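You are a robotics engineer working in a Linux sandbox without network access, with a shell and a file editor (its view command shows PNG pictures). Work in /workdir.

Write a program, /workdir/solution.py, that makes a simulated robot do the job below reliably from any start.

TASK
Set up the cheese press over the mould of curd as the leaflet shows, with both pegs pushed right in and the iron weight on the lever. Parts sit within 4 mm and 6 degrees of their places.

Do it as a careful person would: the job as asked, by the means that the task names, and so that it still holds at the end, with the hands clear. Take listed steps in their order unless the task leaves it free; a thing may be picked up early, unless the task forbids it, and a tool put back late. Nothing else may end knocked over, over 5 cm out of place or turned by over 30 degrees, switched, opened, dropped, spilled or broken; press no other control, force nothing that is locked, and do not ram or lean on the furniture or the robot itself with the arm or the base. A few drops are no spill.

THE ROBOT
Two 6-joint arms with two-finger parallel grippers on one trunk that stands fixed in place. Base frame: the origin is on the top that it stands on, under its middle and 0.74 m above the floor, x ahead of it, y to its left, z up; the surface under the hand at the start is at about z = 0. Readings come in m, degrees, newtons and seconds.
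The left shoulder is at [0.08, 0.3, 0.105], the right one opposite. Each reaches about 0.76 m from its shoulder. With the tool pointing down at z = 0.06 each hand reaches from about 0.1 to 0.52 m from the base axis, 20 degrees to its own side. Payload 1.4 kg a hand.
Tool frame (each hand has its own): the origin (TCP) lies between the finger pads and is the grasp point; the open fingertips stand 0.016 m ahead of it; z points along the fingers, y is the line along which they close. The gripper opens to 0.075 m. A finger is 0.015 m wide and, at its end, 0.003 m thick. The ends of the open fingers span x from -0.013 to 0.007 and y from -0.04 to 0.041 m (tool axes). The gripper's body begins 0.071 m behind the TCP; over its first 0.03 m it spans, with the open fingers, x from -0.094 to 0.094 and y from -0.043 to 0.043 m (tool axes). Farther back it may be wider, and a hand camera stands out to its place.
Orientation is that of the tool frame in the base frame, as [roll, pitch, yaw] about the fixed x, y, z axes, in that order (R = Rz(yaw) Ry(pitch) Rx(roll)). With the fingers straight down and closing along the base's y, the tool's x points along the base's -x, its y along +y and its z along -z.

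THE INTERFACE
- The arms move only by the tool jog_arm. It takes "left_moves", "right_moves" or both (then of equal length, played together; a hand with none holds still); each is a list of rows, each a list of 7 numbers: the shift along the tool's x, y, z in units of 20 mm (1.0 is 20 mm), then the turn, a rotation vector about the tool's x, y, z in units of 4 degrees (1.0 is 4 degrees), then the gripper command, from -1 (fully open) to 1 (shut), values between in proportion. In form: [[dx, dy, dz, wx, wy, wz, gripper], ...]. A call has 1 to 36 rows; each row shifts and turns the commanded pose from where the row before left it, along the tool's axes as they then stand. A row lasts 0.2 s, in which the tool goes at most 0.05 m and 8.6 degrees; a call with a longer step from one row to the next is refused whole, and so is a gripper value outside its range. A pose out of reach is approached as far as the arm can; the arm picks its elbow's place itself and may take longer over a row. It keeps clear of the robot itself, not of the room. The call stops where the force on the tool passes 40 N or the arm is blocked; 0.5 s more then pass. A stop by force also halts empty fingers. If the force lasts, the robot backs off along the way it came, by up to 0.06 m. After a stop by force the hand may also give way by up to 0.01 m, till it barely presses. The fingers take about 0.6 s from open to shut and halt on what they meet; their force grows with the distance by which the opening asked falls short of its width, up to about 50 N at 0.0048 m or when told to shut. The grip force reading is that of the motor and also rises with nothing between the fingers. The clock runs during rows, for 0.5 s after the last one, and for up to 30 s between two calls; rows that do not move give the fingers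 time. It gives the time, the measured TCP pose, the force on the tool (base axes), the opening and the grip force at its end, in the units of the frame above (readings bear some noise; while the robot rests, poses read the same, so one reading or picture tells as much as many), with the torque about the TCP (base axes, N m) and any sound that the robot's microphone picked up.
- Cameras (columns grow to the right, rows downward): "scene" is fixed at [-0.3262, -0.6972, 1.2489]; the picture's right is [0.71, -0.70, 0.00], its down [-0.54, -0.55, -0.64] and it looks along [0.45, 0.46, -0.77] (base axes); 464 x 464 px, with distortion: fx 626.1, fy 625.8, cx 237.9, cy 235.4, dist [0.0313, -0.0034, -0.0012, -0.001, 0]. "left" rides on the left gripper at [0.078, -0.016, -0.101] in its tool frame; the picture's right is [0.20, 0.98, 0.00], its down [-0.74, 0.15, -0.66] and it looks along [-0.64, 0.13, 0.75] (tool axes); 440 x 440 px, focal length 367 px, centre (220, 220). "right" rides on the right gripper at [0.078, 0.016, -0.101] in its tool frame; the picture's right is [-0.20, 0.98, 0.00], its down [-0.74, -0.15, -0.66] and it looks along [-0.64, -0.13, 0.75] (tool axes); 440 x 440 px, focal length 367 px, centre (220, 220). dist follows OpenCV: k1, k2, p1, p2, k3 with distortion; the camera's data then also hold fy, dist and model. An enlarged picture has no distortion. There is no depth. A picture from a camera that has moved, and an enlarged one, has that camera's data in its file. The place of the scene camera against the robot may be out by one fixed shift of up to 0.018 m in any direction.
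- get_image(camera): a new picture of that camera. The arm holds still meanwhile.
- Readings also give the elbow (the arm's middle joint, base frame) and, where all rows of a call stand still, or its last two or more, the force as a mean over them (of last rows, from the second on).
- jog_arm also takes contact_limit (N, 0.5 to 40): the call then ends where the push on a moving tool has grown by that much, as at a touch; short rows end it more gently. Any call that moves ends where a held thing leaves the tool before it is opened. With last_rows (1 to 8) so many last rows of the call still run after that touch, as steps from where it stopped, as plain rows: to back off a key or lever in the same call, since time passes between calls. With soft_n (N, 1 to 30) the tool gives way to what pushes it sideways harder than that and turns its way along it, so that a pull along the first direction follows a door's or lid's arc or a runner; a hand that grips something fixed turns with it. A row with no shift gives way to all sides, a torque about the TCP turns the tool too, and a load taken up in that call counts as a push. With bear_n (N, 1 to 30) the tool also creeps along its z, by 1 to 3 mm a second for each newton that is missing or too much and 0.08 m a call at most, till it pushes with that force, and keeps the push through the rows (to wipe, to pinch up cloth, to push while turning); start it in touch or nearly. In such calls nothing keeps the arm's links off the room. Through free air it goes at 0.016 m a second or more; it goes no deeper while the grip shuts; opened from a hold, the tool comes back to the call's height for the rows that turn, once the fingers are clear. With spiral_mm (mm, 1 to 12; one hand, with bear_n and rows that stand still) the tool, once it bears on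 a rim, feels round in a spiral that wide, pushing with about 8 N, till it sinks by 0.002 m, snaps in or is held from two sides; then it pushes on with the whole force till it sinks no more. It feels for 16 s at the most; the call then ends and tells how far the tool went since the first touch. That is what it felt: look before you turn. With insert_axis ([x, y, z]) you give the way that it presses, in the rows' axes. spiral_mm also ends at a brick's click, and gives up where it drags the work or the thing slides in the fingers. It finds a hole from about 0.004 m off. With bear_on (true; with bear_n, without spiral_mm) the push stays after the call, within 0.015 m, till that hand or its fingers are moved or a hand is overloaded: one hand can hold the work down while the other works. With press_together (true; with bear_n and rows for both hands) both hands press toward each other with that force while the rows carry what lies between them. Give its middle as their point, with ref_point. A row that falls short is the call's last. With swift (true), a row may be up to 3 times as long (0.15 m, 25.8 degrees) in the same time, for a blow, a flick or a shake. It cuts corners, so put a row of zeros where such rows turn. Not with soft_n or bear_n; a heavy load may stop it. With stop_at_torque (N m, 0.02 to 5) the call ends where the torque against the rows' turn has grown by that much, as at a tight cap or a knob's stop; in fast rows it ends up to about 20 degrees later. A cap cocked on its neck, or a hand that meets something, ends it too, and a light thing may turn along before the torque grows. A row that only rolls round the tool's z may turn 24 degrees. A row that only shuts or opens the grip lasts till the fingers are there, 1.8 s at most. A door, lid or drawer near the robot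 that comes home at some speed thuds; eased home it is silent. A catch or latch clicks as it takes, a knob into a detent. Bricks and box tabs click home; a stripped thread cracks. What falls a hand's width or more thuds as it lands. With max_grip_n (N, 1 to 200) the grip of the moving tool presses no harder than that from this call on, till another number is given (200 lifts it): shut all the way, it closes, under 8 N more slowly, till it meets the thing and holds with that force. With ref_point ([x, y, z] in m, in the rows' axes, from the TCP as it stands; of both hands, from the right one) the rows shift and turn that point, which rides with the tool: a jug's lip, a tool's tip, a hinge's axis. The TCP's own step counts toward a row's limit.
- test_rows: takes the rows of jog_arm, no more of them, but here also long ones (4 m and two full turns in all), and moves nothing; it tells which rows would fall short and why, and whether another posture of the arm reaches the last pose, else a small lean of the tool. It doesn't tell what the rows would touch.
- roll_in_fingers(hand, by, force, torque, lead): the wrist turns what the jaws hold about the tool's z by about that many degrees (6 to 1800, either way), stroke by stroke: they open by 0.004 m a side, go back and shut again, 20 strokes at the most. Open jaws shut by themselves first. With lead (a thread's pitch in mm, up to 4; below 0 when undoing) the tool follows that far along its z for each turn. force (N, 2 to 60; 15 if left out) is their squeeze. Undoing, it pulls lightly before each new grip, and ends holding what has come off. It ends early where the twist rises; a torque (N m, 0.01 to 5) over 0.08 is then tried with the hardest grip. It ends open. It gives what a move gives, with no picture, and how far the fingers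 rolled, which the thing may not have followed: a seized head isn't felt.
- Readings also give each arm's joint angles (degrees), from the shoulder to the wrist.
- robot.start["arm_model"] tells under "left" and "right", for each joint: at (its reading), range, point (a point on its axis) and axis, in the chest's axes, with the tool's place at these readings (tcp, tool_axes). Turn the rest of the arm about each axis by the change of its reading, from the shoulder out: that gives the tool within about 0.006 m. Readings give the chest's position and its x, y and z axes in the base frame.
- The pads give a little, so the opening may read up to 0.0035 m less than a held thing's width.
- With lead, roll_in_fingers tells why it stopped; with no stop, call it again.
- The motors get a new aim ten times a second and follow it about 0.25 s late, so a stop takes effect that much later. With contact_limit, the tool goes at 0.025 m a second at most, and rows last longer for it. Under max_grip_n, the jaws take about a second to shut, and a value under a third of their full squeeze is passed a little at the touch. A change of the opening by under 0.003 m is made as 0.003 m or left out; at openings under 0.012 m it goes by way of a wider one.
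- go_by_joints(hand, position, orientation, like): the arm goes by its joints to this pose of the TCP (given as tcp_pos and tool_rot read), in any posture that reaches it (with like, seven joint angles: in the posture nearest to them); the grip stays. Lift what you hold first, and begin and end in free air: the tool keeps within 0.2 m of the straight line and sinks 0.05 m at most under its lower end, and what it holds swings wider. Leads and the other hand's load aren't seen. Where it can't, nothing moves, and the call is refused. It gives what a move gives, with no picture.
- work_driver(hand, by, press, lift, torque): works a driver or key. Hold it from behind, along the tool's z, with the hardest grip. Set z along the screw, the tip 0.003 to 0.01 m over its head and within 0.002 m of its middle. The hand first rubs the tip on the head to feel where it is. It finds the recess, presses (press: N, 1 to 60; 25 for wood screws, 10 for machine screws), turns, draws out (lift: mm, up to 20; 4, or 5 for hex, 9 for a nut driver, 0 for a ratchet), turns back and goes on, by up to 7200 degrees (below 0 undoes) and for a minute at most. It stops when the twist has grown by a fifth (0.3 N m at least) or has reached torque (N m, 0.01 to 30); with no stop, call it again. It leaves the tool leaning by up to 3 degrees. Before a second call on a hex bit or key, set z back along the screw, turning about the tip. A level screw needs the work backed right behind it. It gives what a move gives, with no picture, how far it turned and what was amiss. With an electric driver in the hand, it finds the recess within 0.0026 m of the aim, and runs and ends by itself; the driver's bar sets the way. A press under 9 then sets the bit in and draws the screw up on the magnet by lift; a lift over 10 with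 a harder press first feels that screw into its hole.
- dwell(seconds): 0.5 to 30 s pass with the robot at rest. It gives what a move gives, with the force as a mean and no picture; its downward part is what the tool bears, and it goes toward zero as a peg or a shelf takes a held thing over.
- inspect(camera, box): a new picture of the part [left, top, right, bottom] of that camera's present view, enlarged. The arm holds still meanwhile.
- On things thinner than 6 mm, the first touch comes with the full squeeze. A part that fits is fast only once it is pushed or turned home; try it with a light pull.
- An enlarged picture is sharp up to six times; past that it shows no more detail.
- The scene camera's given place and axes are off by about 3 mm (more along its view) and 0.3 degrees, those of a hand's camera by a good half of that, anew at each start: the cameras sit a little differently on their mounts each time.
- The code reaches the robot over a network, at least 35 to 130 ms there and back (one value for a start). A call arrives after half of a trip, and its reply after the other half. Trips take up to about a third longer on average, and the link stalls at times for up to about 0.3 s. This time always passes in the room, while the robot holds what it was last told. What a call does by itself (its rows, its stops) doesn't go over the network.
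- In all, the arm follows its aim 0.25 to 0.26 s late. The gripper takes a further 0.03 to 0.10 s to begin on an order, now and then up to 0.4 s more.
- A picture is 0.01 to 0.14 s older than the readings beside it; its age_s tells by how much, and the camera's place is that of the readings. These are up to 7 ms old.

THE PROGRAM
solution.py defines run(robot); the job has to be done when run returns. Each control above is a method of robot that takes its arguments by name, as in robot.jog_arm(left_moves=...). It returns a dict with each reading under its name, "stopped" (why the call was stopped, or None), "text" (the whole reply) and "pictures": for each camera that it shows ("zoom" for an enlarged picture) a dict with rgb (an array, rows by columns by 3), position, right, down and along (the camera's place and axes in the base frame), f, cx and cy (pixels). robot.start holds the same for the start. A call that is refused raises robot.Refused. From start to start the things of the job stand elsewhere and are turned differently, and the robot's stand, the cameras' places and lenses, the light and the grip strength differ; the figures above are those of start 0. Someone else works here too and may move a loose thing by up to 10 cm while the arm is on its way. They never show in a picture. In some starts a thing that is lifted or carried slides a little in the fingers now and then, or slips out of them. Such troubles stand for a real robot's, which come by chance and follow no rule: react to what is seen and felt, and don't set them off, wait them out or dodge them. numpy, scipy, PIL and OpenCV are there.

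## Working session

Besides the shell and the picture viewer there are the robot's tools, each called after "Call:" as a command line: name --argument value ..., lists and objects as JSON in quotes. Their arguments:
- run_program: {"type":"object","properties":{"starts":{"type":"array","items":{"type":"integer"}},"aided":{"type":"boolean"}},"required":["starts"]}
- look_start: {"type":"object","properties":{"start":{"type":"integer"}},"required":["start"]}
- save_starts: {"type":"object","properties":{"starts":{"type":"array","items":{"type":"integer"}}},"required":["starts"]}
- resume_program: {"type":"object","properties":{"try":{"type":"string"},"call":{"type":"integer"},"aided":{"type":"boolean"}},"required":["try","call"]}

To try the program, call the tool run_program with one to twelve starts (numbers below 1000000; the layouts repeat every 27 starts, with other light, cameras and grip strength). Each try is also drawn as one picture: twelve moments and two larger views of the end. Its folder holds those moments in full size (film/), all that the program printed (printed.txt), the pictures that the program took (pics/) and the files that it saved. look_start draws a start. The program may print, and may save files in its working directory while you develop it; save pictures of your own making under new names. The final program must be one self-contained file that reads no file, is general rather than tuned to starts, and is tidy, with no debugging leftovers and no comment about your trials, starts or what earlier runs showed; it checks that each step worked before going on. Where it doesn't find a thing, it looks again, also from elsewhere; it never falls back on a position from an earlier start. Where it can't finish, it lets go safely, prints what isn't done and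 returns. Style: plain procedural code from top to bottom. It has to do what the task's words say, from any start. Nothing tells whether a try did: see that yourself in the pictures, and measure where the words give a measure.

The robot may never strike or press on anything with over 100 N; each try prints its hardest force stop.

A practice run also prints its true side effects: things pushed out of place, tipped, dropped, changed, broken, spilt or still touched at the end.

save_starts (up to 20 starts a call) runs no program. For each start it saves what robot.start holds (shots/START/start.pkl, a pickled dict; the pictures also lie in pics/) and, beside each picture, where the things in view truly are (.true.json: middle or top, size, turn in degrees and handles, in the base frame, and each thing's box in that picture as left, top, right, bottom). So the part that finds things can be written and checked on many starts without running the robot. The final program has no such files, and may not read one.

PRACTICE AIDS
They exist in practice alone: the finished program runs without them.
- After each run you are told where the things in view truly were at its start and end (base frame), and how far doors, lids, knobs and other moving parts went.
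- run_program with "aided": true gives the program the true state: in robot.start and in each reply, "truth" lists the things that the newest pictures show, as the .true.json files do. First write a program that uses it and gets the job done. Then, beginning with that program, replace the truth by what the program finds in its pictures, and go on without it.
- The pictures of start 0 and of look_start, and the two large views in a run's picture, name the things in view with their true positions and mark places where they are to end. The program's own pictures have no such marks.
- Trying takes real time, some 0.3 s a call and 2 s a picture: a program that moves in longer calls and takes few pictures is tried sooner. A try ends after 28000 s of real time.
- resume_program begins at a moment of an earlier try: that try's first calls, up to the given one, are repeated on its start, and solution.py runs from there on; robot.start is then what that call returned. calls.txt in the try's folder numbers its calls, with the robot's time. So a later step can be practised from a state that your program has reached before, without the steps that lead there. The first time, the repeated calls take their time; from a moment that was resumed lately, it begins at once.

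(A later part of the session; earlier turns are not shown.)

```bash
cd /workdir && cat src/p9_job.py
```

```text
# ---------------------------------------------------------------- handling things

def tool_for(w, name, T):
    """The pose of the tool that has the held thing at T."""
    return T @ inverse(w["frames"][name][1])


def go(w, hand, T):
    """Takes the tool through free air to a pose, with the other arm out of the way."""
    make_way(w, hand)
    goal = reading_for(w, hand, T)
    if travel(w, hand, goal) or (not w["held"][hand] and park(w, hand) and travel(w, hand, goal)):
        return True
    shun(w, hand, goal)
    return False


def holds(w, hand):
    """Whether the fingers stand as far apart as the thing between them is wide."""
    width = GRASPS[w["held"][hand]]["width"][w["grasp"][hand]["row"]]
    return max(width - 0.006, 0.0012) < w["width"][hand] < width + 0.004


def open_hand(w, hand):
    """Takes all push off, opens the fingers and draws them back."""
    w["load"][hand] = (0.0, np.zeros(3))
    relax(w, hand)
    w["held"][hand] = None
    work_fingers(w, hand, 5)
    start, back = where(w, hand), BACKS[w["grasp"][hand]["back"]]
    return any(glide(w, hand, start @ shift(*share * back)) for share in (1, 0.7, 0.4))


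def sight(w, names, cameras):
    """Looks at the last named thing with each camera; one that none of them sees is astray."""
    seen = any([look(w, camera, names, slides=ANY_SLIDE) for camera in cameras])
    if not seen and not holder_of(w, names[-1]):
        w["astray"].add(names[-1])
    return seen


def check_table(w, camera):
    """Looks round, and notes loose things that are gone from their places; False if there are any."""
    for name in look_round(w, camera):
        if look(w, camera, [name], slides=ANY_SLIDE) is False:
            sight(w, [name], [other for other in CAMERAS if other != camera])
    return not w["astray"]


def let_go(w, name, parent):
    """Leaves a held thing where it is, and checks that it stays."""
    hand = holder_of(w, name)
    rehang(w, name, parent, doubt(1, 1))
    if "peg" in name and is_entered(w, name):
        parent, seat = SEATS[name][:2]
        set_frame(w, name, parent, seat @ shift(z=-off_line(w, name)[0]), doubt((0.4, 0.4, 2), 1))
    open_hand(w, hand)
    return sight(w, [name] if parent == "room" else [parent, name], (hand, OTHER[hand], "scene"))


def approach(w, name, grasp):
    """Takes the open fingers round a thing, watching it on the way; False if it moves or is hit."""
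    hand, G, back = grasp["hand"], grasp["G"], BACKS[grasp["back"]]
    first = where(w, name) @ G
    if not go(w, hand, first @ shift(*back)) or not check_table(w, hand):
        return False
    if not (look(w, hand, [name], slides=ANY_SLIDE) or sight(w, [name], ["scene"])):
        return False
    if gap(first, where(w, name) @ G)[0] > 0.02:
        return False
    start = where(w, hand)
    for share in (0.45, 0.2, 0):
        T = where(w, name) @ G @ shift(*share * back)
        if glide(w, hand, T):
            nudge(w, hand, T, *((0.002, 3) if share else (0.001, 5)))
        seen = share < 0.4 or look(w, hand, [name], around(G[:3, 3], 0.06), (3, FAR))
        if seen is None:
            seen = look(w, "scene", [name], slides=ANY_SLIDE)
        off = gap(where(w, hand), where(w, name) @ G @ shift(*share * back))[0]
        note(w, "at grasp", share, to_twist(inverse(T) @ where(w, hand)) / np.repeat([MM, DEG], 3), push_on(w, hand))  # DEV
        if seen is False or off > 0.0045 + 0.012 * share:
            note(w, "BLOCKED", seen, off / MM)  # DEV
            if seen and gap(T, where(w, name) @ G @ shift(*share * back))[0] < 0.004:
                shun(w, hand, w["q"][hand], 1 + int(np.linalg.norm(push_on(w, hand)) > 4))
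            relax(w, hand)
            glide(w, hand, start)
            loosen(w, name, wobble(w, name, 2))
            sight(w, [name], [hand])
            return False
    return True


def take(w, name, grasp):
    """Grips a thing, where it stands or in the other hand."""
    hand, G, giver = grasp["hand"], grasp["G"], holder_of(w, name)
    set_opening(w, hand, GRASPS[name]["opening"][grasp["row"]])
    w["grasp"][hand] = grasp
    note(w, "TAKE", name, hand, G[:3, 3] / MM, (where(w, name) @ G)[:3, 2], grasp["back"])  # DEV
    if not approach(w, name, grasp):
        return False
    w["held"][hand] = name
    work_fingers(w, hand, 6)
    note(w, "closed", w["width"][hand] / MM, w["reply"][hand + "_grip_force"])  # DEV
    if not holds(w, hand):
        shun(w, hand, w["q"][hand], 1)
        open_hand(w, hand)
        loosen(w, name, wobble(w, name, 4))
        w["misses"][name].append(apply(where(w, name), MIDDLE[name]))
        if gripped_in_vain(w, name) and not giver and name not in w["done"]:
            w["astray"].add(name)
        return False
    w["misses"][name], w["drag"][hand] = [], 0.0
    w["gripped"].add(name)
    if name == "lever" and name in w["done"]:
        rehang(w, name, hand, doubt(0.3, 0.1))
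    else:
        T = from_twist(to_twist(relative(w, hand, name)[0] @ G) * [1, 0, 1, 0, 1, 0]) @ inverse(G)
        about = adjoint(inverse(T))
        set_frame(w, name, hand, T, about @ doubt((1.5, 1.5, 1.5), (1.5, 2, 1.5)) @ about.T)
    w["load"][hand] = (NEWTONS[name], apply(inverse(G), MIDDLE[name]))
    if giver:
        open_hand(w, giver)
    relax(w, hand)
    return True


def straightened(w, name):
    """The pose of a thing; a peg that hangs askew in a hole is set square to it."""
    T, by = where(w, name), freeing(w, name)
    if "peg" not in name or T[:3, 2] @ unit(by) > -0.97:
        return T
    mouth = shift(z=SEATS[name][2] - np.linalg.norm(by) + 0.018)
    return T @ mouth @ from_twist(np.r_[0, 0, 0, np.cross(unit(by), T[:3, 2]) @ T[:3, :3]]) @ inverse(mouth)


def draw(w, name, start, by):
    """Shifts a held thing straight from its place, and eases it to each side in turn where it sticks."""
    hand, way, length = holder_of(w, name), unit(by), np.linalg.norm(by)
    side = unit(np.cross(way, UP) + (0, 1e-3, 0))
    for aside in 0.002 * np.array([0 * side, np.cross(side, way), side, -side, np.cross(way, side)]):
        done = max((where(w, name) - start)[:3, 3] @ way, 0)
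        for far in np.unique(np.minimum(done + np.array([0.008, 0.03, 1]), length)):
            T = tool_for(w, name, moved(start, far * way + aside))
            glide(w, hand, T, 0.025)
            nudge(w, hand, T, 0.002)
            note(w, "lift", to_twist(inverse(T) @ where(w, hand)) / np.repeat([MM, DEG], 3), push_on(w, hand), w["width"][hand] / MM)  # DEV
            if (T - where(w, hand))[:3, 3] @ way > 0.0045 and np.linalg.norm(push_on(w, hand)) > 4:
                note(w, "STUCK", name)  # DEV
                relax(w, hand)
                break
        else:
            return True
    return False


def pick_up(w, name, grasp, by):
    """Grips a thing and frees it along a straight line."""
    hand, parent = grasp["hand"], w["frames"][name][0]
    if not take(w, name, grasp):
        return False
    if not draw(w, name, straightened(w, name), by):
        shun(w, hand, w["q"][hand])
        let_go(w, name, parent)
        return False
    for camera in (hand, "scene"):
        look(w, camera, [name], slides=ANY_SLIDE)
    return holds(w, hand)


def adopt(w, name, route):
    """Of the ways in which a held thing looks the same, goes by the one that the route has."""
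    hand, T = w["frames"][name]
    turned = min(symmetries(name), key=lambda S: gap(T @ S, inverse(route["G"]))[1])
    rehang(w, name, hand, wobble(w, name, 0.5), turned)
    w["grasp"][hand]["back"] = route["back"]
    return hand


def set_down(w, name, route):
    """Stands a held thing on the table."""
    hand, station = adopt(w, name, route), route["station"]
    note(w, "SET DOWN", name, hand, station[:3, 3] / MM)  # DEV
    if not any(go(w, hand, tool_for(w, name, moved(station, height * UP))) for height in (0.04, 0.025)):
        return False
    loosen(w, name, wobble(w, name, 0.7))
    look(w, "scene", [name])
    if not check_table(w, hand) or not holds(w, hand):
        return False
    for height in (0.008, -0.002):
        glide(w, hand, tool_for(w, name, moved(station, height * UP)), 0.02)
        nudge(w, hand, tool_for(w, name, moved(station, height * UP)))
    open_hand(w, hand)
    stand_at(w, name, station, 3)
    return sight(w, [name], (hand, "scene"))


def hand_over(w, name, route):
    """Gives a held thing to the other hand."""
    hand = adopt(w, name, route)
    note(w, "HAND OVER", name, hand, route["station"][:3, 3] / MM)  # DEV
    if not go(w, hand, route["station"] @ route["G"]) or not holds(w, hand):
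        return False
    nudge(w, hand, route["station"] @ route["G"], 0.003)
    loosen(w, name, wobble(w, name, 0.7))
    look(w, "scene", [name], slides=ANY_SLIDE)
    return take(w, name, route["next"])


def shove(w, name):
    """Pushes a thing that lies on the table, and can't be gripped there, to a better place."""
    plan = plan_shove(w, name) if w["frames"][name][0] == "room" and best_grip(w, name) < 0.2 else None
    if plan is None:
        return
    _, hand, (above, start, _, end), after = plan
    note(w, "SHOVE", name, hand, start[:3, 3] / MM, end[:3, 3] / MM)  # DEV
    set_opening(w, hand, 0.0)
    if not go(w, hand, above) or not check_table(w, hand):
        return
    for share in (0, *np.linspace(0, 1, 7)):
        T = between(start, end, share)
        if np.linalg.norm(push_on(w, hand)) > 7 or not glide(w, hand, T, 0.03):
            break
        nudge(w, hand, T, 0.002, 1)
        note(w, "shoving", to_twist(inverse(T) @ where(w, hand))[:3] / MM, push_on(w, hand))  # DEV
    way = (end - start)[:3, 3]
    done = np.clip(1 - gap(where(w, hand), end)[0] / np.linalg.norm(way), 0, 1)
    if np.linalg.norm(push_on(w, hand)) > 5:
        w["barred"].append(unit(way))
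    relax(w, hand)
    glide(w, hand, moved(where(w, hand), 0.05 * UP - 0.01 * unit(way)))
    w["frames"][name] = ("room", between(where(w, name), after, done))
    loosen(w, name, wobble(w, name, 10))
    w["faith"][name] = 0.5 * SURE
    if not survey(w, name, 1):
        w["astray"].add(name)


# ---------------------------------------------------------------- seating a part

def look_at_leads(w, name, cameras):
    for camera, (point, meets, reach) in itertools.product(cameras, LEADS[name]):
        look(w, camera, [meets, name], around(point, reach))


def hover(w, name, left):
    """The tool pose that has the part this far before its seat."""
    return tool_for(w, name, before_seat(w, name, left))


def stroke_balls(w, name, share=1):
    """The room that the arm with this part needs to seat it and to go a share of its way back."""
    hand = holder_of(w, name)
    back = shift(*share * BACKS[w["grasp"][hand]["back"]])
    way = reading_for(w, hand, np.array([where(w, hand), hover(w, name, 0), hover(w, name, 0) @ back]))
    return body_balls(w, hand, way[~np.isnan(way).any(1)]).reshape(-1, 4)


def line_up(w, name, left):
    """Brings a held part to this distance before its seat, watched from as many sides as it takes."""
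    hand = holder_of(w, name)
    helper = OTHER[hand]
    look_at_leads(w, name, (hand, "scene"))
    for attempt in range(5):
        glide(w, hand, hover(w, name, left + 0.003 * (attempt == 0)), 0.025)
        if attempt:
            nudge(w, hand, hover(w, name, left), 0.0006)
            look_at_leads(w, name, [helper, hand] if w["held"][helper] else [helper])
        doubts = [lead_doubt(w, name, point, meets) for point, meets, _ in LEADS[name]]
        k = np.argmax([np.trace(spread) for spread in doubts])
        sure = np.trace(doubts[k]) < 0.0006 ** 2
        note(w, "line up", name, np.array(off_line(w, name)) / MM, np.sqrt(np.trace(doubts[k])) / MM)  # DEV
        if (attempt == 0 or not sure) and attempt < 4 and not w["held"][helper]:
            point, meets, reach = LEADS[name][k]
            watch(w, helper, [meets, name], around(point, reach), doubts[k], stroke_balls(w, name))
            look_round(w, helper)
            look_at_leads(w, name, [helper])
        elif off_line(w, name)[1] < 0.001 and abs(off_line(w, name)[0] - left) < 0.002:
            return True
    return off_line(w, name)[1] < 0.002


def drive(w, name, left, harder=0.0):
    """Moves a held part in till that much of the way is left; False if that takes force.
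    Short steps before the seat's mouth let the joints' friction settle, and tell how big it is."""
    hand, (depth, limit) = holder_of(w, name), SEATS[name][2:]
    way = seat_of(w, name)[:3, :3] @ way_in(name)
    step, free_run = 0.004, []
    for count in range(40):
        (now, aside), push = off_line(w, name), push_on(w, hand, way) @ way
        if count and now > depth:
            free_run.append(push)
            w["drag"][hand] = np.clip(np.median(free_run), 0, 2)
        note(w, "drive", np.array(off_line(w, name)) / MM, round(push, 1), round(w["drag"][hand], 1), push_on(w, hand), np.round(gap(where(w, name), seat_of(w, name))[1] / DEG, 1))  # DEV
        if now < left + 0.001:
            return True
        if push > limit + harder + w["drag"][hand]:
            break
        if now > depth and aside > 0.0018 and count < 7:
            nudge(w, hand, hover(w, name, now - 0.0005), tries=1)
        elif glide(w, hand, hover(w, name, max(now - step, left - 0.001)), 0.025):
            careful = name == "short peg" or now > depth
            step = np.clip(1.5 * (now - off_line(w, name)[0]), 0.003, 0.005 if careful else 0.015)
        else:
            break
    return False


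def take_lever(w, hand):
    """The free hand grips the lever; where the hand with the peg bars its way, that one makes room."""
    other, back = OTHER[hand], w["q"][OTHER[hand]]
    stroke, grasps = stroke_balls(w, "short peg", 0), levelling_grasps(w, hand, 200)
    values = np.array([all_told(grasp["value"], room_between(grasp["balls"], stroke) / 0.025 - 0.2)
                       for grasp in grasps])
    best = [grasps[k] for k in np.argsort(-values)[:3] if values[k] > 0]
    if not best or any(take(w, "lever", grasp) for grasp in best[:2]):
        return bool(best)
    return park(w, other) and any(take(w, "lever", grasp) for grasp in best) and travel(w, other, back)


def hold_level(w, hand):
    """Holds the lever with its hole before that of the post."""
    if not w["held"][hand] and not take_lever(w, hand):
        return False
    for _ in range(4):
        for camera in HANDS:
            look(w, camera, ["drilled post", "lever"], around(PIVOT[:3, 3], 0.05))
        goal = seat_of(w, "lever") @ PIVOT @ spin(1, -0.5 * DEG) @ inverse(PIVOT)
        miss = apply(inverse(goal @ PIVOT) @ where(w, "lever"), PIVOT[:3, 3])
        note(w, "LEVEL", miss / MM, to_twist(inverse(goal) @ where(w, "lever"))[3:] / DEG, push_on(w, hand))  # DEV
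        if np.hypot(miss[0], miss[2]) < 0.001:
            break
        glide(w, hand, tool_for(w, "lever", goal), 0.015)
        nudge(w, hand, tool_for(w, "lever", goal), 0.0005, 2)
    return np.hypot(miss[0], miss[2]) < 0.0025


def leave_lever(w, hand):
    if w["held"][hand]:
        let_go(w, "lever", "drilled post")
    park(w, hand)


def pin_lever(w, hand):
    """Puts the short peg's point into the lever's hole; the lever is then let go, so that the point can centre it."""
    if not (hold_level(w, hand) and line_up(w, "short peg", SEATS["short peg"][2] + 0.009)):
        return False
    drive(w, "short peg", 0.021)
    if off_line(w, "short peg")[0] < 0.0275:
        let_go(w, "lever", "drilled post")
    return True


def enter(w, name):
    """Lines a held part up and starts it into its seat, drawing back where it catches."""
    hand, depth = holder_of(w, name), SEATS[name][2]
    bite = 0.023 if name == "short peg" else min(depth, 0.009)
    for _ in range(3):
        loosen(w, name, wobble(w, name, 0.7))
        if not holds(w, hand) or not line_up(w, name, depth + 0.008):
            return False
        if name == "short peg" and not pin_lever(w, OTHER[hand]):
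            return False
        if drive(w, name, depth - bite):
            look_at_leads(w, name, HANDS if name == "short peg" else [OTHER[hand]])
            if off_line(w, name)[0] < depth - bite + 0.004:
                return True
        note(w, "CAUGHT", name)  # DEV
        relax(w, hand)
        glide(w, hand, hover(w, name, depth + 0.011), 0.025)
    return False


def examine(w, name):
    """Looks at a part in its seat from more sides, till its place there is sure."""
    anchor = SEATS[name][0]
    for hand in sorted(HANDS, key=lambda hand: gap(where(w, hand), where(w, name))[0]) * 2:
        spread = lead_doubt(w, name, MIDDLE[name], anchor, 0)
        note(w, "EXAMINE", name, np.array(off_line(w, name)) / MM, np.sqrt(np.trace(spread)) / MM)  # DEV
        if np.trace(spread) > 0.0007 ** 2 and not w["held"][hand]:
            watch(w, hand, [anchor, name], CORNERS[name], spread)
            look_round(w, hand)
            look(w, hand, [anchor, name])


def press_in(w, name, left):
    """Takes an entered part on till that much of its way is left, and lets go."""
    hand = holder_of(w, name)
    for harder in (0, 0.6, 1.2):
        drive(w, name, left or (-0.003 if "peg" in name else 0.001), harder)
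        loosen(w, name, wobble(w, name, 0.5))
        look_at_leads(w, name, [OTHER[hand]])
        look(w, OTHER[hand], [name])
        note(w, "driven", np.array(off_line(w, name)) / MM)  # DEV
        if off_line(w, name)[0] < left + 0.002:
            break
    if name == "short peg":
        leave_lever(w, OTHER[hand])
    let_go(w, name, SEATS[name][0])
    if not left and not is_home(w, name):
        examine(w, name)
    note(w, "RESULT", name, to_twist(inverse(seat_of(w, name)) @ where(w, name)) / np.repeat([MM, DEG], 3), is_home(w, name))  # DEV


def put_in(w, name, route):
    """Takes a held part to its seat, sets it in and lets go."""
    hand, depth = adopt(w, name, route), SEATS[name][2]
    note(w, "PUT IN", name, hand, hover(w, name, 0)[:3, 2], reading_for(w, hand, hover(w, name, 0)) / DEG)  # DEV
    if any(go(w, hand, hover(w, name, depth + extra)) for extra in (0.025, 0.012)) and check_table(w, "scene"):
        if enter(w, name):
            press_in(w, name, route["left"])
        else:
            shun(w, hand, reading_for(w, hand, hover(w, name, depth)))
    if name == "short peg":
        leave_lever(w, OTHER[hand])
    dev_truth(w)  # DEV


# ---------------------------------------------------------------- the job

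def keep_track(w, name):
    """Finds again whatever has left the fingers or been moved; False if the named thing or the base is gone."""
    hand = holder_of(w, name)
    if hand and not holds(w, hand):
        note(w, "LOST", name)  # DEV
        rehang(w, name, "room", doubt(20, 20))
        open_hand(w, hand)
        w["astray"].add(name)
    check_table(w, "scene")
    w["astray"] |= {name, "base"} - set(w["frames"])
    gone = [other for other in SEARCH_ORDER if other in w["astray"] and not seek(w, other)]
    w["astray"].clear()
    return name not in gone and "base" not in gone


def fit_home(w, name):
    """Does one step of the leaflet, and again till the part is seen in its seat."""
    w["step"], w["shunned"], w["barred"] = name, dict.fromkeys(HANDS, ()), []
    for attempt in range(24):
        if not keep_track(w, name):
            return False
        if is_home(w, name):
            return True
        if "peg" in name and not holder_of(w, name) and is_entered(w, name):
            grasp = plan_slide(w, name, where(w, name), seat_of(w, name))
            note(w, "FINISH", name, grasp["value"], grasp["share"])  # DEV
            if grasp["value"] > 0 and take(w, name, grasp):
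                press_in(w, name, (1 - grasp["share"]) * off_line(w, name)[0])
            continue
        route = plan_step(w, name)
        note(w, "ROUTE", name, *([route["value"], route["drawn"], route["left"]] if route else []))  # DEV
        if route is None or (route["value"] < 0.06 and attempt % 2):
            (put_away if holder_of(w, name) else shove)(w, name)
        elif route["drawn"]:
            if pick_up(w, name, route["draw"], route["drawn"] * route["draw"]["share"] * unit(freeing(w, name))):
                let_go(w, name, "peg block")
        elif "pick" in route and not pick_up(w, name, route["pick"], freeing(w, name)):
            continue
        elif route["station"] is not None:
            (hand_over if route["in air"] else set_down)(w, name, route)
        elif "pick" not in route:
            put_in(w, name, route)
    return False


def centre_mould(w):
    """The mould has play in the dish: slides it to the middle by the knob of the follower."""
    for _ in range(3):
        loosen(w, "mould", wobble(w, "mould", 2))
        for camera in CAMERAS:
            look(w, camera, ["base", "mould"])
        examine(w, "mould")
        miss = (seat_of(w, "mould") - where(w, "mould"))[:3, 3] * [1, 1, 0]
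        note(w, "CENTRE", miss / MM)  # DEV
        if np.linalg.norm(miss) < 0.0017:
            break
        goal = moved(seat_of(w, "follower"), 0.8 * miss + 0.001 * UP)
        grasps = sliding_grasps(w, "follower", where(w, "follower"), goal)
        if grasps and take(w, "follower", grasps[0]):
            hand = grasps[0]["hand"]
            for T in (moved(goal, 0.0015 * unit(miss)), goal):
                glide(w, hand, tool_for(w, "follower", T), 0.01)
                nudge(w, hand, tool_for(w, "follower", T), 0.0006)
            parent, T = w["frames"]["mould"]
            w["frames"]["mould"] = (parent, T @ shift(*miss @ where(w, "mould")[:3, :3]))
            loosen(w, "mould", wobble(w, "mould", 2))
            let_go(w, "follower", "mould")
    return fit_home(w, "follower")


def move_on_table(w, name, routes):
    """Takes a thing to the first of these places that it gets to."""
    for route in routes[:1] + routes[:4]:
        if not keep_track(w, name):
            return False
        if holder_of(w, name) or pick_up(w, name, route["pick"], freeing(w, name)):
            if set_down(w, name, route):
                return True
    return not holder_of(w, name) or put_away(w, name)


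def put_away(w, name):
    """Sets a held thing down at the nearest free place, or lets it go from as low as it can."""
    for height in (0, 0.01, 0.03):
        routes = routes_to_table(w, name, None, 6000, height)
        routes.sort(key=lambda route: hardness(route["value"]) + 10 * gap(route["station"], where(w, name))[0])
        for route in routes[:4]:
            set_down(w, name, route)
            if not holder_of(w, name):
                return True
    return False


def lying_on_base(w):
    boxes = obstacles([("base", where(w, "base"))])
    balls = {name: placed(moved(where(w, name), -0.01 * UP), part_balls(name))
             for name in SEATS if name in w["frames"]}
    return [name for name in balls
            if room_to_things(balls[name][None], boxes)[0] < 0 and balls[name][:, 2].min() > 0.02]


def make_room(w):
    """Clears the base, and moves it if the arms can't work well where it stands."""
    for name in lying_on_base(w):
        routes = routes_to_table(w, name, way_out_of(w, name))
        move_on_table(w, name, [route for route in routes if gap(route["station"], where(w, "base"))[0] > 0.35])
    if not lying_on_base(w) and all(name in w["frames"] for name in SEATS):
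        move_on_table(w, "base", better_sites(w))


def check_press(w):
    """Looks the press over, pushes in what has worked loose, and tells what isn't in its place."""
    for name in w["done"]:
        loosen(w, name, wobble(w, name, 1))
    for name in w["done"][::-1]:
        examine(w, name)
    for name in ("long peg", "short peg", "weight"):
        if name in w["done"] and not is_home(w, name):
            fit_home(w, name)
    for name in w["done"]:  # DEV
        note(w, "CHECK", name, to_twist(inverse(seat_of(w, name)) @ where(w, name)) / np.repeat([MM, DEG], 3), is_home(w, name))  # DEV
    return [name for name in SEATS if name not in w["done"] or not is_home(w, name)]


def run(robot):
    w = new_world(robot)
    dev_begin(w)  # DEV
    for hand in HANDS:
        rise(w, hand)
    w["floor"] = TALLEST
    for hand in HANDS:
        park(w, hand)
    find_all(w)
    w["floor"] = 0.0
    if dev_found(w):  # DEV
        return  # DEV
    if keep_track(w, "base") and (survey(w, "base", 4) or seek(w, "base")):
        make_room(w)
        dev_truth(w)  # DEV
        for name in SEATS:
            if not fit_home(w, name) or (name == "follower" and not centre_mould(w)):
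                break
            w["done"].append(name)
    for hand in HANDS:
        if w["held"][hand] and not put_away(w, w["held"][hand]):
            open_hand(w, hand)
    undone = check_press(w)
    for hand in HANDS:
        park(w, hand)
    print("Not done: " + ", ".join(undone) if undone else "The press is set up.")
    dev_end(w)  # DEV
```

```bash
cd /workdir && cat src/p5_belief.py src/p4_fitting.py
```

```text
# ---------------------------------------------------------------- what is known, and how well
#
# One Kalman filter holds the errors of both arms and the poses of the cameras and things.
# Each pose hangs on a parent: the room, an arm, a hand or another thing.

def doubt(shifts, turns):
    """The covariance of a pose from its spreads in mm and degrees."""
    return np.diag(np.r_[np.ones(3) * shifts * MM, np.ones(3) * turns * DEG] ** 2)


ARM_DOUBT = np.diag(np.r_[np.repeat([2.0, 0.5, 0.2], 6) ** 2 * DEG ** 2,
                          np.diag(doubt(4, 0.35)), np.diag(doubt(1.5, 0.1))])
PLAY = doubt(0.8, 0.15)
GOOD_FIT, BAD_FIT = 0.36, 0.22
# How far things are looked for, in mm; the far slide is only along their length.
FAR = 45
ANY_SLIDE = (4, 12, FAR)
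PARK = np.array([-20, -35, 95, 45, 90, 0]) * DEG
CAMERAS = {"scene": "scene", "left": "left camera", "right": "right camera"}


def camera_pose(picture):
    turn = np.stack([picture[key] for key in ("right", "down", "along")], 1)
    return pose(Rotation.from_matrix(turn).as_matrix(), picture["position"])


def read_pose(reply, hand):
    turn = Rotation.from_euler("xyz", reply[hand + "_tool_rot"], degrees=True)
    return pose(turn.as_matrix(), reply[hand + "_tcp_pos"])


def read_joints(reply, hand):
    rounded = np.delete(reply[hand + "_joint angles"], 2) * DEG
    exact = joints_for(hand, read_pose(reply, hand))
    return exact if abs(exact - rounded).max() < DEG else rounded


def new_world(robot):
    start = robot.start
    sizes = {hand + " arm": len(ARM_DOUBT) for hand in HANDS}
    sizes.update({name: 6 for name in (*HANDS, *CAMERAS.values(), *SHAPES)})
    ends = np.cumsum(list(sizes.values()))
    w = {"robot": robot, "rng": np.random.default_rng(0), "frames": {},
         "block": {name: slice(end - n, end) for (name, n), end in zip(sizes.items(), ends)},
         "cov": np.zeros((ends[-1], ends[-1])), "lens": start["pictures"], "done": [],
         "floor": 0.0, "span": (-1, 1), "astray": set(), "gripped": set(), "step": None, "barred": [],
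         "tints": {}, "faith": {}, "lead": {}, "hints": [], "hinted": 0, "misses": {name: [] for name in SHAPES}}
    for key, value in (("errors", np.zeros(len(ARM_DOUBT))), ("load", (0.0, np.zeros(3))), ("held", None),
                       ("grasp", None), ("shunned", ()), ("opening", OPEN), ("width", OPEN),
                       ("bias", np.zeros(6)), ("drag", 0.0)):
        w[key] = dict.fromkeys(HANDS, value)
    w["q"] = {hand: read_joints(start, hand) for hand in HANDS}
    w["aim"] = dict(w["q"])
    set_frame(w, "scene", "room", camera_pose(start["pictures"]["scene"]), doubt(9, 0.3))
    for hand in HANDS:
        block = w["block"][hand + " arm"]
        w["cov"][block, block] = ARM_DOUBT
        set_frame(w, hand, hand + " arm", np.eye(4), PLAY)
        mount = inverse(read_pose(start, hand)) @ camera_pose(start["pictures"][hand])
        set_frame(w, CAMERAS[hand], hand, mount, doubt(1.6, 0.2))
    return w


def set_frame(w, name, parent, T, spread, slope=None):
    """Hangs a pose on a parent; slope tells how it depends on what was known before."""
    block, cov = w["block"][name], w["cov"]
    slope = np.zeros((6, len(cov))) if slope is None else slope
    cross = slope @ cov
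    cross[:, block] = cross @ slope.T + spread
    cov[block], cov[:, block] = cross, cross.T
    w["frames"][name] = (parent, T)


def loosen(w, name, spread):
    block = w["block"][name]
    w["cov"][block, block] += spread


def load_torques(w, hand, frames):
    newtons, point = w["load"][hand]
    return torques(hand, frames, point, -newtons * UP)


def bending(w, hand, q):
    """What the errors of the joints' readings grow with: nothing, the angle, the burden."""
    frames = links(hand, q)
    burden = torques(hand, frames, (-0.04, 0, -0.13), -12 * UP) + load_torques(w, hand, frames)
    return np.stack([np.ones_like(burden), q - PARK, burden], -2)


def arm_pose(w, hand, q):
    """Where the tool truly is when the joints read q, and the frames of the links."""
    errors, foot = w["errors"][hand], shift(*shoulder(hand))
    frames = links(hand, q + (bending(w, hand, q) * errors[:18].reshape(3, 6)).sum(-2))
    stand = foot @ from_twist(errors[18:24]) @ inverse(foot)
    return stand @ frames[-1] @ from_twist(errors[24:]), frames


def true_pose(w, hand, q):
    return arm_pose(w, hand, q)[0] @ w["frames"][hand][1]


def reading_for(w, hand, T, rounds=2):
    """What the joints have to read for the tool to be truly at T."""
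    q = joints_for(hand, T)
    for _ in range(rounds):
        q = joints_for(hand, T @ inverse(true_pose(w, hand, q)) @ tool_pose(hand, q))
    return q


def locate(w, name):
    """A pose in the room, and how it changes with the filter's state."""
    if name in w["frames"]:
        parent, T = w["frames"][name]
        P, slope = locate(w, parent)
        slope = adjoint(inverse(T)) @ slope
        slope[:, w["block"][name]] += np.eye(6)
        return P @ T, slope
    slope = np.zeros((6, len(w["cov"])))
    if name == "room":
        return np.eye(4), slope
    hand = name.split()[0]
    T, frames = arm_pose(w, hand, w["q"][hand])
    ways, pivots = joint_lines(hand, frames)
    joints = np.c_[np.cross(ways, T[:3, 3] - pivots) @ T[:3, :3], ways @ T[:3, :3]].T
    slope[:, w["block"][name]] = np.hstack(
        [joints * row for row in bending(w, hand, w["q"][hand])]
        + [adjoint(inverse(T) @ shift(*shoulder(hand))), np.eye(6)])
    return T, slope


def where(w, name):
    return locate(w, name)[0]


def relative(w, parent, name):
    """A pose in another's frame, its slope and its covariance."""
    (A, a), (B, b) = locate(w, parent), locate(w, name)
    T = inverse(A) @ B
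    slope = b - adjoint(inverse(T)) @ a
    return T, slope, slope @ w["cov"] @ slope.T


def rehang(w, name, parent, spread, turned=np.eye(4)):
    """Gives a thing a new parent, and new axes if it is turned into itself."""
    T, slope, _ = relative(w, parent, name)
    set_frame(w, name, parent, T @ turned, spread, adjoint(inverse(turned)) @ slope)


def correct(w, slope, values, noise):
    """Takes in a measurement."""
    cross = w["cov"] @ slope.T
    gain = np.linalg.solve(slope @ cross + noise, cross.T).T
    w["cov"] -= gain @ cross.T
    w["cov"] = (w["cov"] + w["cov"].T) / 2
    change = gain @ values
    for hand in HANDS:
        w["errors"][hand] = w["errors"][hand] + change[w["block"][hand + " arm"]]
    for name, (parent, T) in w["frames"].items():
        w["frames"][name] = (parent, T @ from_twist(change[w["block"][name]]))


def take_in(w, reply):
    """Notes the readings of a reply; an arm's play changes as it moves."""
    w["reply"] = reply
    dev_reply(w, reply)  # DEV
    for hand in HANDS:
        q = read_joints(reply, hand)
        keep = np.exp(-np.linalg.norm((q - w["q"][hand]) * LEVERS) / 0.08)
        parent, T = w["frames"][hand]
        slope = np.zeros((6, len(w["cov"])))
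        slope[:, w["block"][hand]] = keep * np.eye(6)
        set_frame(w, hand, parent, from_twist(keep * to_twist(T)), (1 - keep ** 2) * PLAY, slope)
        w["q"][hand], w["width"][hand] = q, reply[hand + "_grip_width"]
    return reply


def things(w, *but):
    return [(name, where(w, name)) for name in SHAPES if name in w["frames"] and name not in but]


# ---------------------------------------------------------------- looking

def scenery(w, viewer, *but):
    """All that can hide something from a camera, in the room's frame."""
    items = [("trunk", TRUNK, np.eye(4)), ("table", TABLE, np.eye(4))]
    for hand in HANDS:
        solids = HAND_SOLIDS + finger_solids(w["width"][hand])
        if hand != viewer:
            frames = arm_pose(w, hand, w["q"][hand])[1]
            items += [(hand, LINK_SOLIDS[k], frames[k]) for k in LINK_SOLIDS]
            solids = solids + STALK
        items.append((hand, solids, where(w, hand)))
    return items + [(name, SHAPES[name], T) for name, T in things(w, *but)]


def seen_from(T, items):
    return [(name, solids, inverse(T) @ at) for name, solids, at in items]


def lens_view(w, camera):
    lens = w["lens"][camera]
    return {"f": lens["f"], "centre": np.array([lens["cx"], lens["cy"]]), "size": len(lens["rgb"])}


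def in_sight(w, camera, points):
    """Which points of the room a camera sees, or would if they didn't lie in a thing."""
    view, T = lens_view(w, camera), where(w, CAMERAS[camera])
    X = apply(inverse(T), points)
    seen = in_frame(view, pixels(view, X), 15) & (X[:, 2] > 0.1)
    inside = room_to_things(np.c_[points, 0 * X[:, 0]][seen, None], obstacles(things(w))) < 0.003
    depth = cast(seen_from(T, scenery(w, camera)), X[seen] / X[seen, 2:])[0]
    seen[seen] = depth > X[seen, 2] - np.where(inside, 0.06, 0.015)
    return seen & (X[:, 2] < (2 if camera == "scene" else 0.8))


def window(w, camera, name, points):
    """The square of a camera's view that holds these points of a thing, or None."""
    view = lens_view(w, camera)
    size = view["size"]
    T, _, spread = relative(w, CAMERAS[camera], name)
    X = apply(T, points)
    X = X[X[:, 2] > 0.04]
    if not len(X):
        return None
    uv = pixels(view, X)
    motion = pixel_motion(view, T, X.mean(0, keepdims=True))[0]
    blur = np.sqrt(np.linalg.eigvalsh(motion.T @ spread @ motion)[-1])
    low, high = np.maximum(uv.min(0) - 3 * blur, 0), np.minimum(uv.max(0) + 3 * blur, size)
    if (high - low).min() < 6:
        return None
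    side = int(np.clip(max(1.15 * (high - low).max(), 16 * blur), size / 6 + 1, size))
    left, top = np.clip((low + high - side) / 2, 0, size - side).astype(int).tolist()
    return [left, top, left + side, top + side]


def marks_due(w, camera, square, name):
    """The edges of a thing that a picture of this square would show."""
    view, T = lens_view(w, camera), where(w, CAMERAS[camera])
    zoom = view["size"] / (square[2] - square[0])
    view.update(f=view["f"] * zoom, centre=(view["centre"] - square[:2]) * zoom)
    return edge_marks(view, name, inverse(T) @ where(w, name), seen_from(T, scenery(w, camera, name)), 40)


def snap(w, camera, square=None):
    size = len(w["lens"][camera]["rgb"])
    reply = w["robot"].inspect(camera=camera, box=square or [0, 0, size, size])
    dev_reply(w, reply)  # DEV
    return dict(make_view(reply["pictures"]["zoom"]), camera=camera)


def fit_in(w, view, name, extra):
    camera = CAMERAS[view["camera"]]
    T, _, spread = relative(w, camera, name)
    others = seen_from(where(w, camera), scenery(w, view["camera"], name))
    return fit_part(view, name, T, 1.5 * (spread + extra) + doubt(0.3, 0.1), others, w["rng"])


def believe(w, view, name, fit):
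    """Takes in a fit, with room for the flaws of the shape and the lens."""
    T, slope, _ = relative(w, CAMERAS[view["camera"]], name)
    sight = fit["middle"] - inverse(T)[:3, 3]
    flaws = doubt(0.15, 0.06)
    flaws[:3, :3] += np.outer(sight, sight) * (0.002 ** 2 + (0.00015 / fit["extent"]) ** 2)
    about = adjoint(shift(*fit["middle"]))
    basis, rows = np.linalg.qr(np.c_[fit["rows"], fit["swell"]])
    rows, swell = rows[:, :6], rows[:, 6]
    noise = np.eye(7) + np.outer(swell, swell) + rows @ about @ flaws @ about.T @ rows.T
    correct(w, rows @ slope, basis.T @ fit["values"], noise)


def wobble(w, name, size):
    """The spread of a thing that may have slid by about size mm, in the fingers or as it stands."""
    parent, T = w["frames"][name]
    if size == FAR:
        return wobble(w, name, 2) + doubt(FAR * np.eye(3)[np.ptp(CORNERS[name], axis=0).argmax()], 0)
    if parent in HANDS:
        about, spread = adjoint(inverse(T)), doubt((1, 0.15, 1), (0.3, 1.2, 0.3))
    elif parent == "room" or name in UPRIGHT:
        about, spread = adjoint(pose(where(w, name)[:3, :3].T)), doubt((1, 1, 0.1), (0.05, 0.05, 0.5))
    elif "peg" in name:
        about, spread = np.eye(6), doubt((0.1, 0.1, 1), (0.2, 0.2, 0))
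    else:
        about, spread = np.eye(6), doubt(0.2, 0.15) if "post" in name else doubt(0.7, 0.5)
    return size ** 2 * about @ spread @ about.T


def stand_at(w, name, T, size):
    """Notes that a thing stands at T, give or take size mm."""
    set_frame(w, name, "room", T, doubt(0.5, 0.15))
    loosen(w, name, wobble(w, name, size))


def measure(w, view, name, slides=()):
    """True if the picture shows the thing where it should be, or slid by one of the given
    distances; False if it is plainly not there; None if the picture can't tell."""
    best = None
    for size in (0, *slides):
        extra = wobble(w, name, size)
        fit = fit_in(w, view, name, extra)
        if fit and fit["length"] > 60:
            fit["quality"] = min(fit["quality"], 1.6 * fit["weakest"])
            worth = fit["quality"] - 0.1 * (size > 0) - 0.12 * (size == FAR) - 0.1 * max(fit["surprise"] - 3.5, 0)
            if best is None or worth > best["worth"]:
                best = dict(fit, worth=worth, extra=extra)
                best["slid"] = size  # DEV
        if best is None or best["worth"] > GOOD_FIT + 0.2:
            break
    dev_fit(w, view, name, best)  # DEV
    if best is None or best["worth"] < GOOD_FIT:
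        return False if best and best["quality"] < BAD_FIT else None
    loosen(w, name, best["extra"])
    believe(w, view, name, best)
    return True


def look(w, camera, names, points=None, slides=(3,)):
    """Pictures the last named thing, or some points of it, and measures all that are named."""
    square = window(w, camera, names[-1], CORNERS[names[-1]] if points is None else points)
    if square is None or all(marks_due(w, camera, square, name)["length"].sum() < 80 for name in names):
        return None
    view = snap(w, camera, square)
    for name in names[:-1]:
        measure(w, view, name, slides[:1])
    return measure(w, view, names[-1], slides)


def look_round(w, camera):
    """Measures all that a camera's whole view shows, the big things first; tells which loose ones are amiss."""
    view = snap(w, camera)
    names = sorted((name for name, _ in things(w, "leaflet")), key=lambda name: -np.ptp(CORNERS[name], axis=0).sum())
    loose = [name for name in names if name in NEWTONS and w["frames"][name][0] in ("room", *HANDS)]
    return [name for name in names if measure(w, view, name, [FAR] * (name in loose)) is False and name in loose]
# ---------------------------------------------------------------- fitting shapes to pictures

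WARMTH = {"wood": 2, "dark": 2, "pale": 2, "cream": 2, "brass": 3, "red": 2, "blue": -2}
LIGHTNESS = {"white": 1, "paper": 1, "table": 0}


def all_edges(solids):
    """Rows of (start, end, normal, normal), and which of them belong to holes."""
    cuts = {id(cut): cut for solid in solids for cut in solid["cuts"]}
    edges = [solid["edges"] for solid in solids] + [cut["edges"] for cut in cuts.values()]
    hollow = np.repeat(np.arange(len(edges)) >= len(solids), [len(e) for e in edges])
    return np.vstack(edges), hollow


def make_view(picture):
    rgb = picture["rgb"].astype(np.float32)
    log = np.log(cv2.GaussianBlur(rgb, (0, 0), 0.8) + 12)
    return {"rgb": cv2.GaussianBlur(rgb, (0, 0), 0.6), "f": picture["f"], "size": len(rgb),
            "centre": np.array([picture["cx"], picture["cy"]]) - 0.5, "maps": {},
            "tones": np.dstack([log.mean(2), log[..., 0] - log[..., 2], log[..., 0] - log[..., 1]])}


def pixels(view, points):
    return points[..., :2] / np.maximum(points[..., 2:], 1e-3) * view["f"] + view["centre"]


def rays_through(view, uv):
    return np.c_[(uv - view["centre"]) / view["f"], np.ones(len(uv))]


def in_frame(view, uv, border=3):
    return ((uv > border) & (uv < view["size"] - 1 - border)).all(-1)


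def cast(scenery, rays):
    """Depth, stuff and name of what each ray from the camera meets first."""
    depth = np.full(len(rays), 9.0)
    stuff = np.full(len(rays), "", object)
    owner = np.full(len(rays), "", object)
    ways = unit(rays)
    for name, solids, T in scenery:
        back = inverse(T)
        for solid in solids:
            middle = apply(T, solid["middle"])
            aside = middle @ middle - np.maximum(ways @ middle, 0) ** 2
            near = np.flatnonzero(aside < solid["half"] @ solid["half"])
            if len(near):
                t = first_hit(solid, back[:3, 3], rays[near] @ T[:3, :3])
                hit = t < depth[near]
                depth[near[hit]], stuff[near[hit]], owner[near[hit]] = t[hit], solid["stuff"], name
    return depth, stuff, owner


def edge_marks(view, name, T, others, count, anywhere=False):
    """Points on the edges of a part that the camera can see, with the contrast due there."""
    edges, hollow = EDGES[name]
    sight = inverse(T)[:3, 3] - edges[:, :2].mean(1)
    facing = np.einsum("ijk,ik->ij", edges[:, 2:], sight) > 0
    sharp = (edges[:, 2] * edges[:, 3]).sum(1) < 0.84
    use = np.where(hollow, sharp, (facing[:, 0] != facing[:, 1]) | (sharp & facing[:, 0]))
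    ends = apply(T, edges[:, :2])
    use &= ends[..., 2].max(1) > 0.03
    length = use * view["f"] / np.maximum(ends[..., 2].mean(1), 0.05) * np.linalg.norm(
        np.cross(ends[:, 1] - ends[:, 0], unit(ends.mean(1))), axis=1)
    total = np.r_[0, np.cumsum(length)]
    stations = np.arange(0.7, total[-1], 1.5)
    index = np.searchsorted(total, stations) - 1
    share = (stations - total[index]) / length[index]
    X = ends[index, 0] + share[:, None] * (ends[index, 1] - ends[index, 0])
    keep = np.flatnonzero((X[:, 2] > 0.03) & (anywhere | in_frame(view, pixels(view, X))))
    stride = len(keep) // (2 * count) + 1
    keep = keep[::stride]
    index, share, X = index[keep], share[keep], X[keep]
    uv = pixels(view, X)
    tangent = unit(pixels(view, X + 1e-4 * unit(ends[index, 1] - ends[index, 0])) - uv)
    normal = tangent[:, ::-1] * [1, -1]
    rays = rays_through(view, np.vstack([uv - normal, uv, uv + normal]))
    depth, stuff, owner = (a.reshape(3, -1) for a in cast(others + [(name, SHAPES[name], T)], rays))
    bend = abs((X[:, 2] / np.maximum(depth[::2], MM)).sum(0) - 2) * view["f"]
    mine = owner[::2] == name
    seen = (depth[1] > X[:, 2] - 0.001) & mine.any(0) & (bend > 0.05)
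    seen &= (mine | (depth[::2] > X[:, 2] - 0.004)).all(0)
    warm = np.array([WARMTH.get(b, 0) - WARMTH.get(a, 0) for a, b in stuff[::2].T])
    light = np.array([LIGHTNESS.get(b, np.nan) - LIGHTNESS.get(a, np.nan) for a, b in stuff[::2].T])
    kind = np.where(abs(warm) > 1, 1, np.where(abs(light) > 0, 2, 0))
    flip = np.where(kind == 1, warm < 0, (kind == 2) & (light < 0))
    marks = {"X": X, "normal": np.where(flip[:, None], -normal, normal), "kind": kind,
             "index": index, "share": share,  # DEV
             "outline": mine[0] != mine[1], "length": np.full(len(X), 1.5 * stride),
             "outward": np.where(flip, -1, 1) * (mine[0] * 1 - mine[1])}
    return {key: value[seen] for key, value in marks.items()}


def edge_maps(view, blur):
    """Edge directions as complex pictures: any edge, toward warm, toward light."""
    if 0 not in view["maps"]:
        tones = view["tones"]
        g = (cv2.Sobel(tones, -1, 1, 0) + 1j * cv2.Sobel(tones, -1, 0, 1)) / 8
        power = abs(g[..., 0]) ** 2 + 0.5 * abs(g[..., 1]) ** 2
        maps = [(g[..., 0] ** 2 + 0.5 * g[..., 1] ** 2) / (power + 0.035 ** 2),
                g[..., 1] / np.hypot(abs(g[..., 1]), 0.07),
                g[..., 0] / np.hypot(abs(g[..., 0]), 0.07)]
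        view["maps"][0] = np.array(maps, np.complex64)
    if blur not in view["maps"]:
        maps = view["maps"][0].view(np.float32).reshape(3, view["size"], -1, 2)
        maps = np.array([cv2.GaussianBlur(m, (0, 0), blur) for m in maps]).view(np.complex64)[..., 0]
        maps *= np.hypot(1, 0.7 * blur)
        maps[:, [0, -1]] = maps[:, :, [0, -1]] = 0
        view["maps"][blur] = maps
    return view["maps"][blur]


def edge_support(view, marks, uv, blur):
    """How well the picture's edges agree with each of the marks, if they fall at uv."""
    way = marks["normal"] @ [1, -1j]
    way = np.where(marks["kind"] == 0, way ** 2 * np.where(marks["outline"], 1, 0.6), way)
    u, v = np.moveaxis(np.clip(uv + 0.5, 0, view["size"] - 1).astype(int), -1, 0)
    return np.minimum((edge_maps(view, blur)[marks["kind"], v, u] * way).real, 1)


def pixel_motion(view, T, X):
    """How the pixels of points X move with a small twist of the part at T."""
    local = apply(inverse(T), X)
    motion = np.concatenate([np.broadcast_to(np.eye(3), (len(X), 3, 3)),
                             np.cross(np.eye(3), local[:, None])], 1) @ T[:3, :3].T
    slope = X[:, None, :2] / X[:, None, 2:]
    return (motion[..., :2] - slope * motion[..., 2:]) * view["f"] / X[:, None, 2:]


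def coarse_twists(view, marks, T, root, rng):
    """The likeliest twists (in units of root's columns) that lay the marks on edges."""
    motion = np.einsum("nik,ij->jnk", pixel_motion(view, T, marks["X"]), root).reshape(6, -1)
    basis, reach, _ = np.linalg.svd(motion, full_matrices=False)
    reach = reach / np.sqrt(len(marks["X"]))
    uv = pixels(view, marks["X"])
    blurs = [b for b in (12, 8, 5, 3, 2, 1.2) if b < max(reach[0] / 2.5, 1.3)][-5:]
    z = rng.normal(size=(2500 if len(blurs) > 1 else 500, 6)) * np.where(reach > blurs[0] / 2, 1.3, 0)
    z[0] = 0
    for step, blur in enumerate(np.repeat(blurs, 2)):
        moved = uv + (z @ basis.T @ motion).reshape(len(z), -1, 2)
        score = edge_support(view, marks, moved, blur).mean(1) - 0.006 * (z ** 2).sum(1)
        order = np.argsort(-score)[:40]
        best = z[order]
        jitter = np.minimum(0.6, (0.8 if step % 2 else 1.2) * blur / np.maximum(reach, 1e-6))
        z = np.vstack([best, best[(rng.random(600) ** 2 * 40).astype(int)]
                       + rng.normal(size=(600, 6)) * jitter * rng.random((600, 1))])
    apart = np.linalg.norm((best - best[0]) * reach, axis=1) > 3
    return np.vstack([best[:1], best[apart][:1]]) @ basis.T


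def edge_offsets(view, marks, span):
    """The offsets and strengths of the picture's edges across each mark."""
    steps = np.arange(-span - 2, span + 2.1, 0.5)
    normal = marks["normal"][:, None, None]
    uv = (pixels(view, marks["X"])[:, None, None] + steps[:, None, None] * normal
          + np.array([-1.3, 0, 1.3])[:, None] * normal[..., ::-1] * [1, -1]).astype(np.float32)
    rgb, tones = (cv2.remap(view[key], uv.reshape(len(uv), -1, 2), None, cv2.INTER_CUBIC,
                            borderMode=cv2.BORDER_REPLICATE).reshape(len(uv), -1, 3, 3).mean(2)
                  for key in ("rgb", "tones"))
    slope = np.linalg.norm(rgb[:, 2:] - rgb[:, :-2], axis=2)
    before, here, after = slope[:, 2:-4], slope[:, 3:-3], slope[:, 4:-2]
    peak = (here >= before) & (here > after)
    offset = steps[4:-4] + 0.25 * (after - before) / np.maximum(2 * here - before - after, 1e-6)
    step = tones[:, 7:-1] - tones[:, 1:-7]
    plain = np.hypot(step[..., 0], 0.7 * step[..., 1])
    kind = marks["kind"][:, None]
    size = np.where(kind == 1, np.maximum(step[..., 1] + 0.25 * abs(step[..., 0]), 0),
                    np.where(kind == 2, np.maximum(step[..., 0], 0), plain))
    strength = size ** 2 / (size ** 2 + np.where(kind == 0, 0.09, 0.16) ** 2)
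    return np.where(peak, offset, 0), strength * peak


def settle(view, name, prior, root, z, others):
    """Refines a twist from the prior pose till the part's edges lie on the picture's."""
    for span, widths in ((5, (2.5, 1.8, 1.3)), (3, (1.2, 0.9, 0.8))):
        T = prior @ from_twist(root @ z[:6])
        marks = edge_marks(view, name, T, others, 260)
        if len(marks["X"]) < 12:
            return None
        scale = np.clip(0.0004 * view["f"] / marks["X"][:, 2].mean(), 1, 2)
        offset, strength = edge_offsets(view, marks, round(span * scale))
        rows = np.einsum("nik,nk->ni", pixel_motion(view, T, marks["X"]), marks["normal"])
        swell = marks["outward"] * np.hypot(0.3, 0.0002 * view["f"] / marks["X"][:, 2])
        A, start = np.c_[rows @ root, swell], np.r_[z[:6], 0]
        z = start
        noise = np.hypot(0.35, 0.00015 * view["f"] / marks["X"][:, 2])
        noise *= np.sqrt(max(len(A) / 25, 1))
        for width in np.repeat(widths, 2) * scale:
            miss = offset - (A @ (z - start))[:, None]
            match = strength / (1 + (miss / width) ** 2) ** 2
            found = offset[np.arange(len(A)), match.argmax(1)]
            match = match.max(1)
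            weight = match * np.where(marks["outline"], 1, 0.7) / noise ** 2
            z = np.linalg.solve(A.T * weight @ A + np.eye(7), A.T * weight @ (found + A @ start))
    worth = np.where(marks["outline"], 1, 0.4)
    due = marks["normal"].T * worth * marks["length"]
    by_direction = np.linalg.solve(due @ marks["normal"] + 15 * np.eye(2), due * match @ marks["normal"] + 9 * np.eye(2))
    return {"pose": prior @ from_twist(root @ z[:6]), "surprise": np.linalg.norm(z),
            "middle": apply(inverse(T), marks["X"].mean(0)), "swell": swell * np.sqrt(weight),
            "extent": np.sqrt(marks["X"].var(0)[:2].sum()),
            "quality": match @ worth / worth.sum(), "length": marks["length"].sum(),
            "weakest": np.linalg.eigvals(by_direction).real.min(),
            "count": match.sum(),  # DEV
            "marks": marks, "found": found, "weight": weight, "about": T, "match": match,  # DEV
            "rows": rows * np.sqrt(weight)[:, None],
            "values": (found + A @ start) * np.sqrt(weight)}


def fit_part(view, name, prior, spread, others, rng):
    """Fits a part near its prior pose in the camera's frame; None if too little shows."""
    values, vectors = np.linalg.eigh(spread)
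    root = vectors * np.sqrt(np.maximum(values, 1e-14))
    marks = edge_marks(view, name, prior, others, 110)
    if len(marks["X"]) < 12:
        return None
    fits = [settle(view, name, prior, root, z, others)
            for z in coarse_twists(view, marks, prior, root, rng)]
    return max((f for f in fits if f), key=lambda f: f["quality"] - 0.004 * f["surprise"] ** 2,
               default=None)


def finger_solids(opening):
    levels = [(-61, -96, 24), (-47, -96, 24), (-38, -62, 19), (-15, -33, 9), (17, -6, 4)]
    solids = []
    for side in (1, -1):
        rings = [[(x, -0.5 * side, z), (8, -0.5 * side, z), (8, y * side, z), (x, y * side, z)][::side]
                 for z, x, y in levels]
        solids += [loft(rings[k:k + 2], "robot", at=shift(y=side * opening / 2)) for k in range(4)]
    return solids


HAND_SOLIDS = [box(-43, 0, -84, -56, 106, 126, "robot"), box(-44, 0, -200, -84, 64, 64, "robot")]
LINK_SOLIDS = {0: [box(10, 0, -105, 45, 100, 90, "robot")], 1: [box(0, 0, 0, 305, 85, 95, "robot")],
               2: [box(-55, 0, -35, 285, 85, 85, "robot")], 3: [box(-30, 0, -30, 112, 140, 85, "robot")]}
STALK = [box(45, 0, -128, -94, 120, 60, "robot")]
TRUNK = [box(0, 0, 0, 110, 110, 110, "robot"),
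         box(0, 0, 60, 590, 60, 60, "robot", at=spin(1, -0.29)),
         box(-120, 0, 540, 800, 170, 150, "robot")]
TABLE = [box(330, 0, -30, -0.3, 900, 2000, "table")]
EDGES = {name: all_edges(solids) for name, solids in SHAPES.items()}
# The dish's walls mirror what is round them, and the top of the follower's knob shows no rim.
EDGES["follower"] = tuple(part[EDGES["follower"][0][:, :2, 2].min(1) < 0.037] for part in EDGES["follower"])
EDGES["dish"] = tuple(part[EDGES["dish"][0][:, :2, 2].min(1) > 0.017] for part in EDGES["dish"])
```

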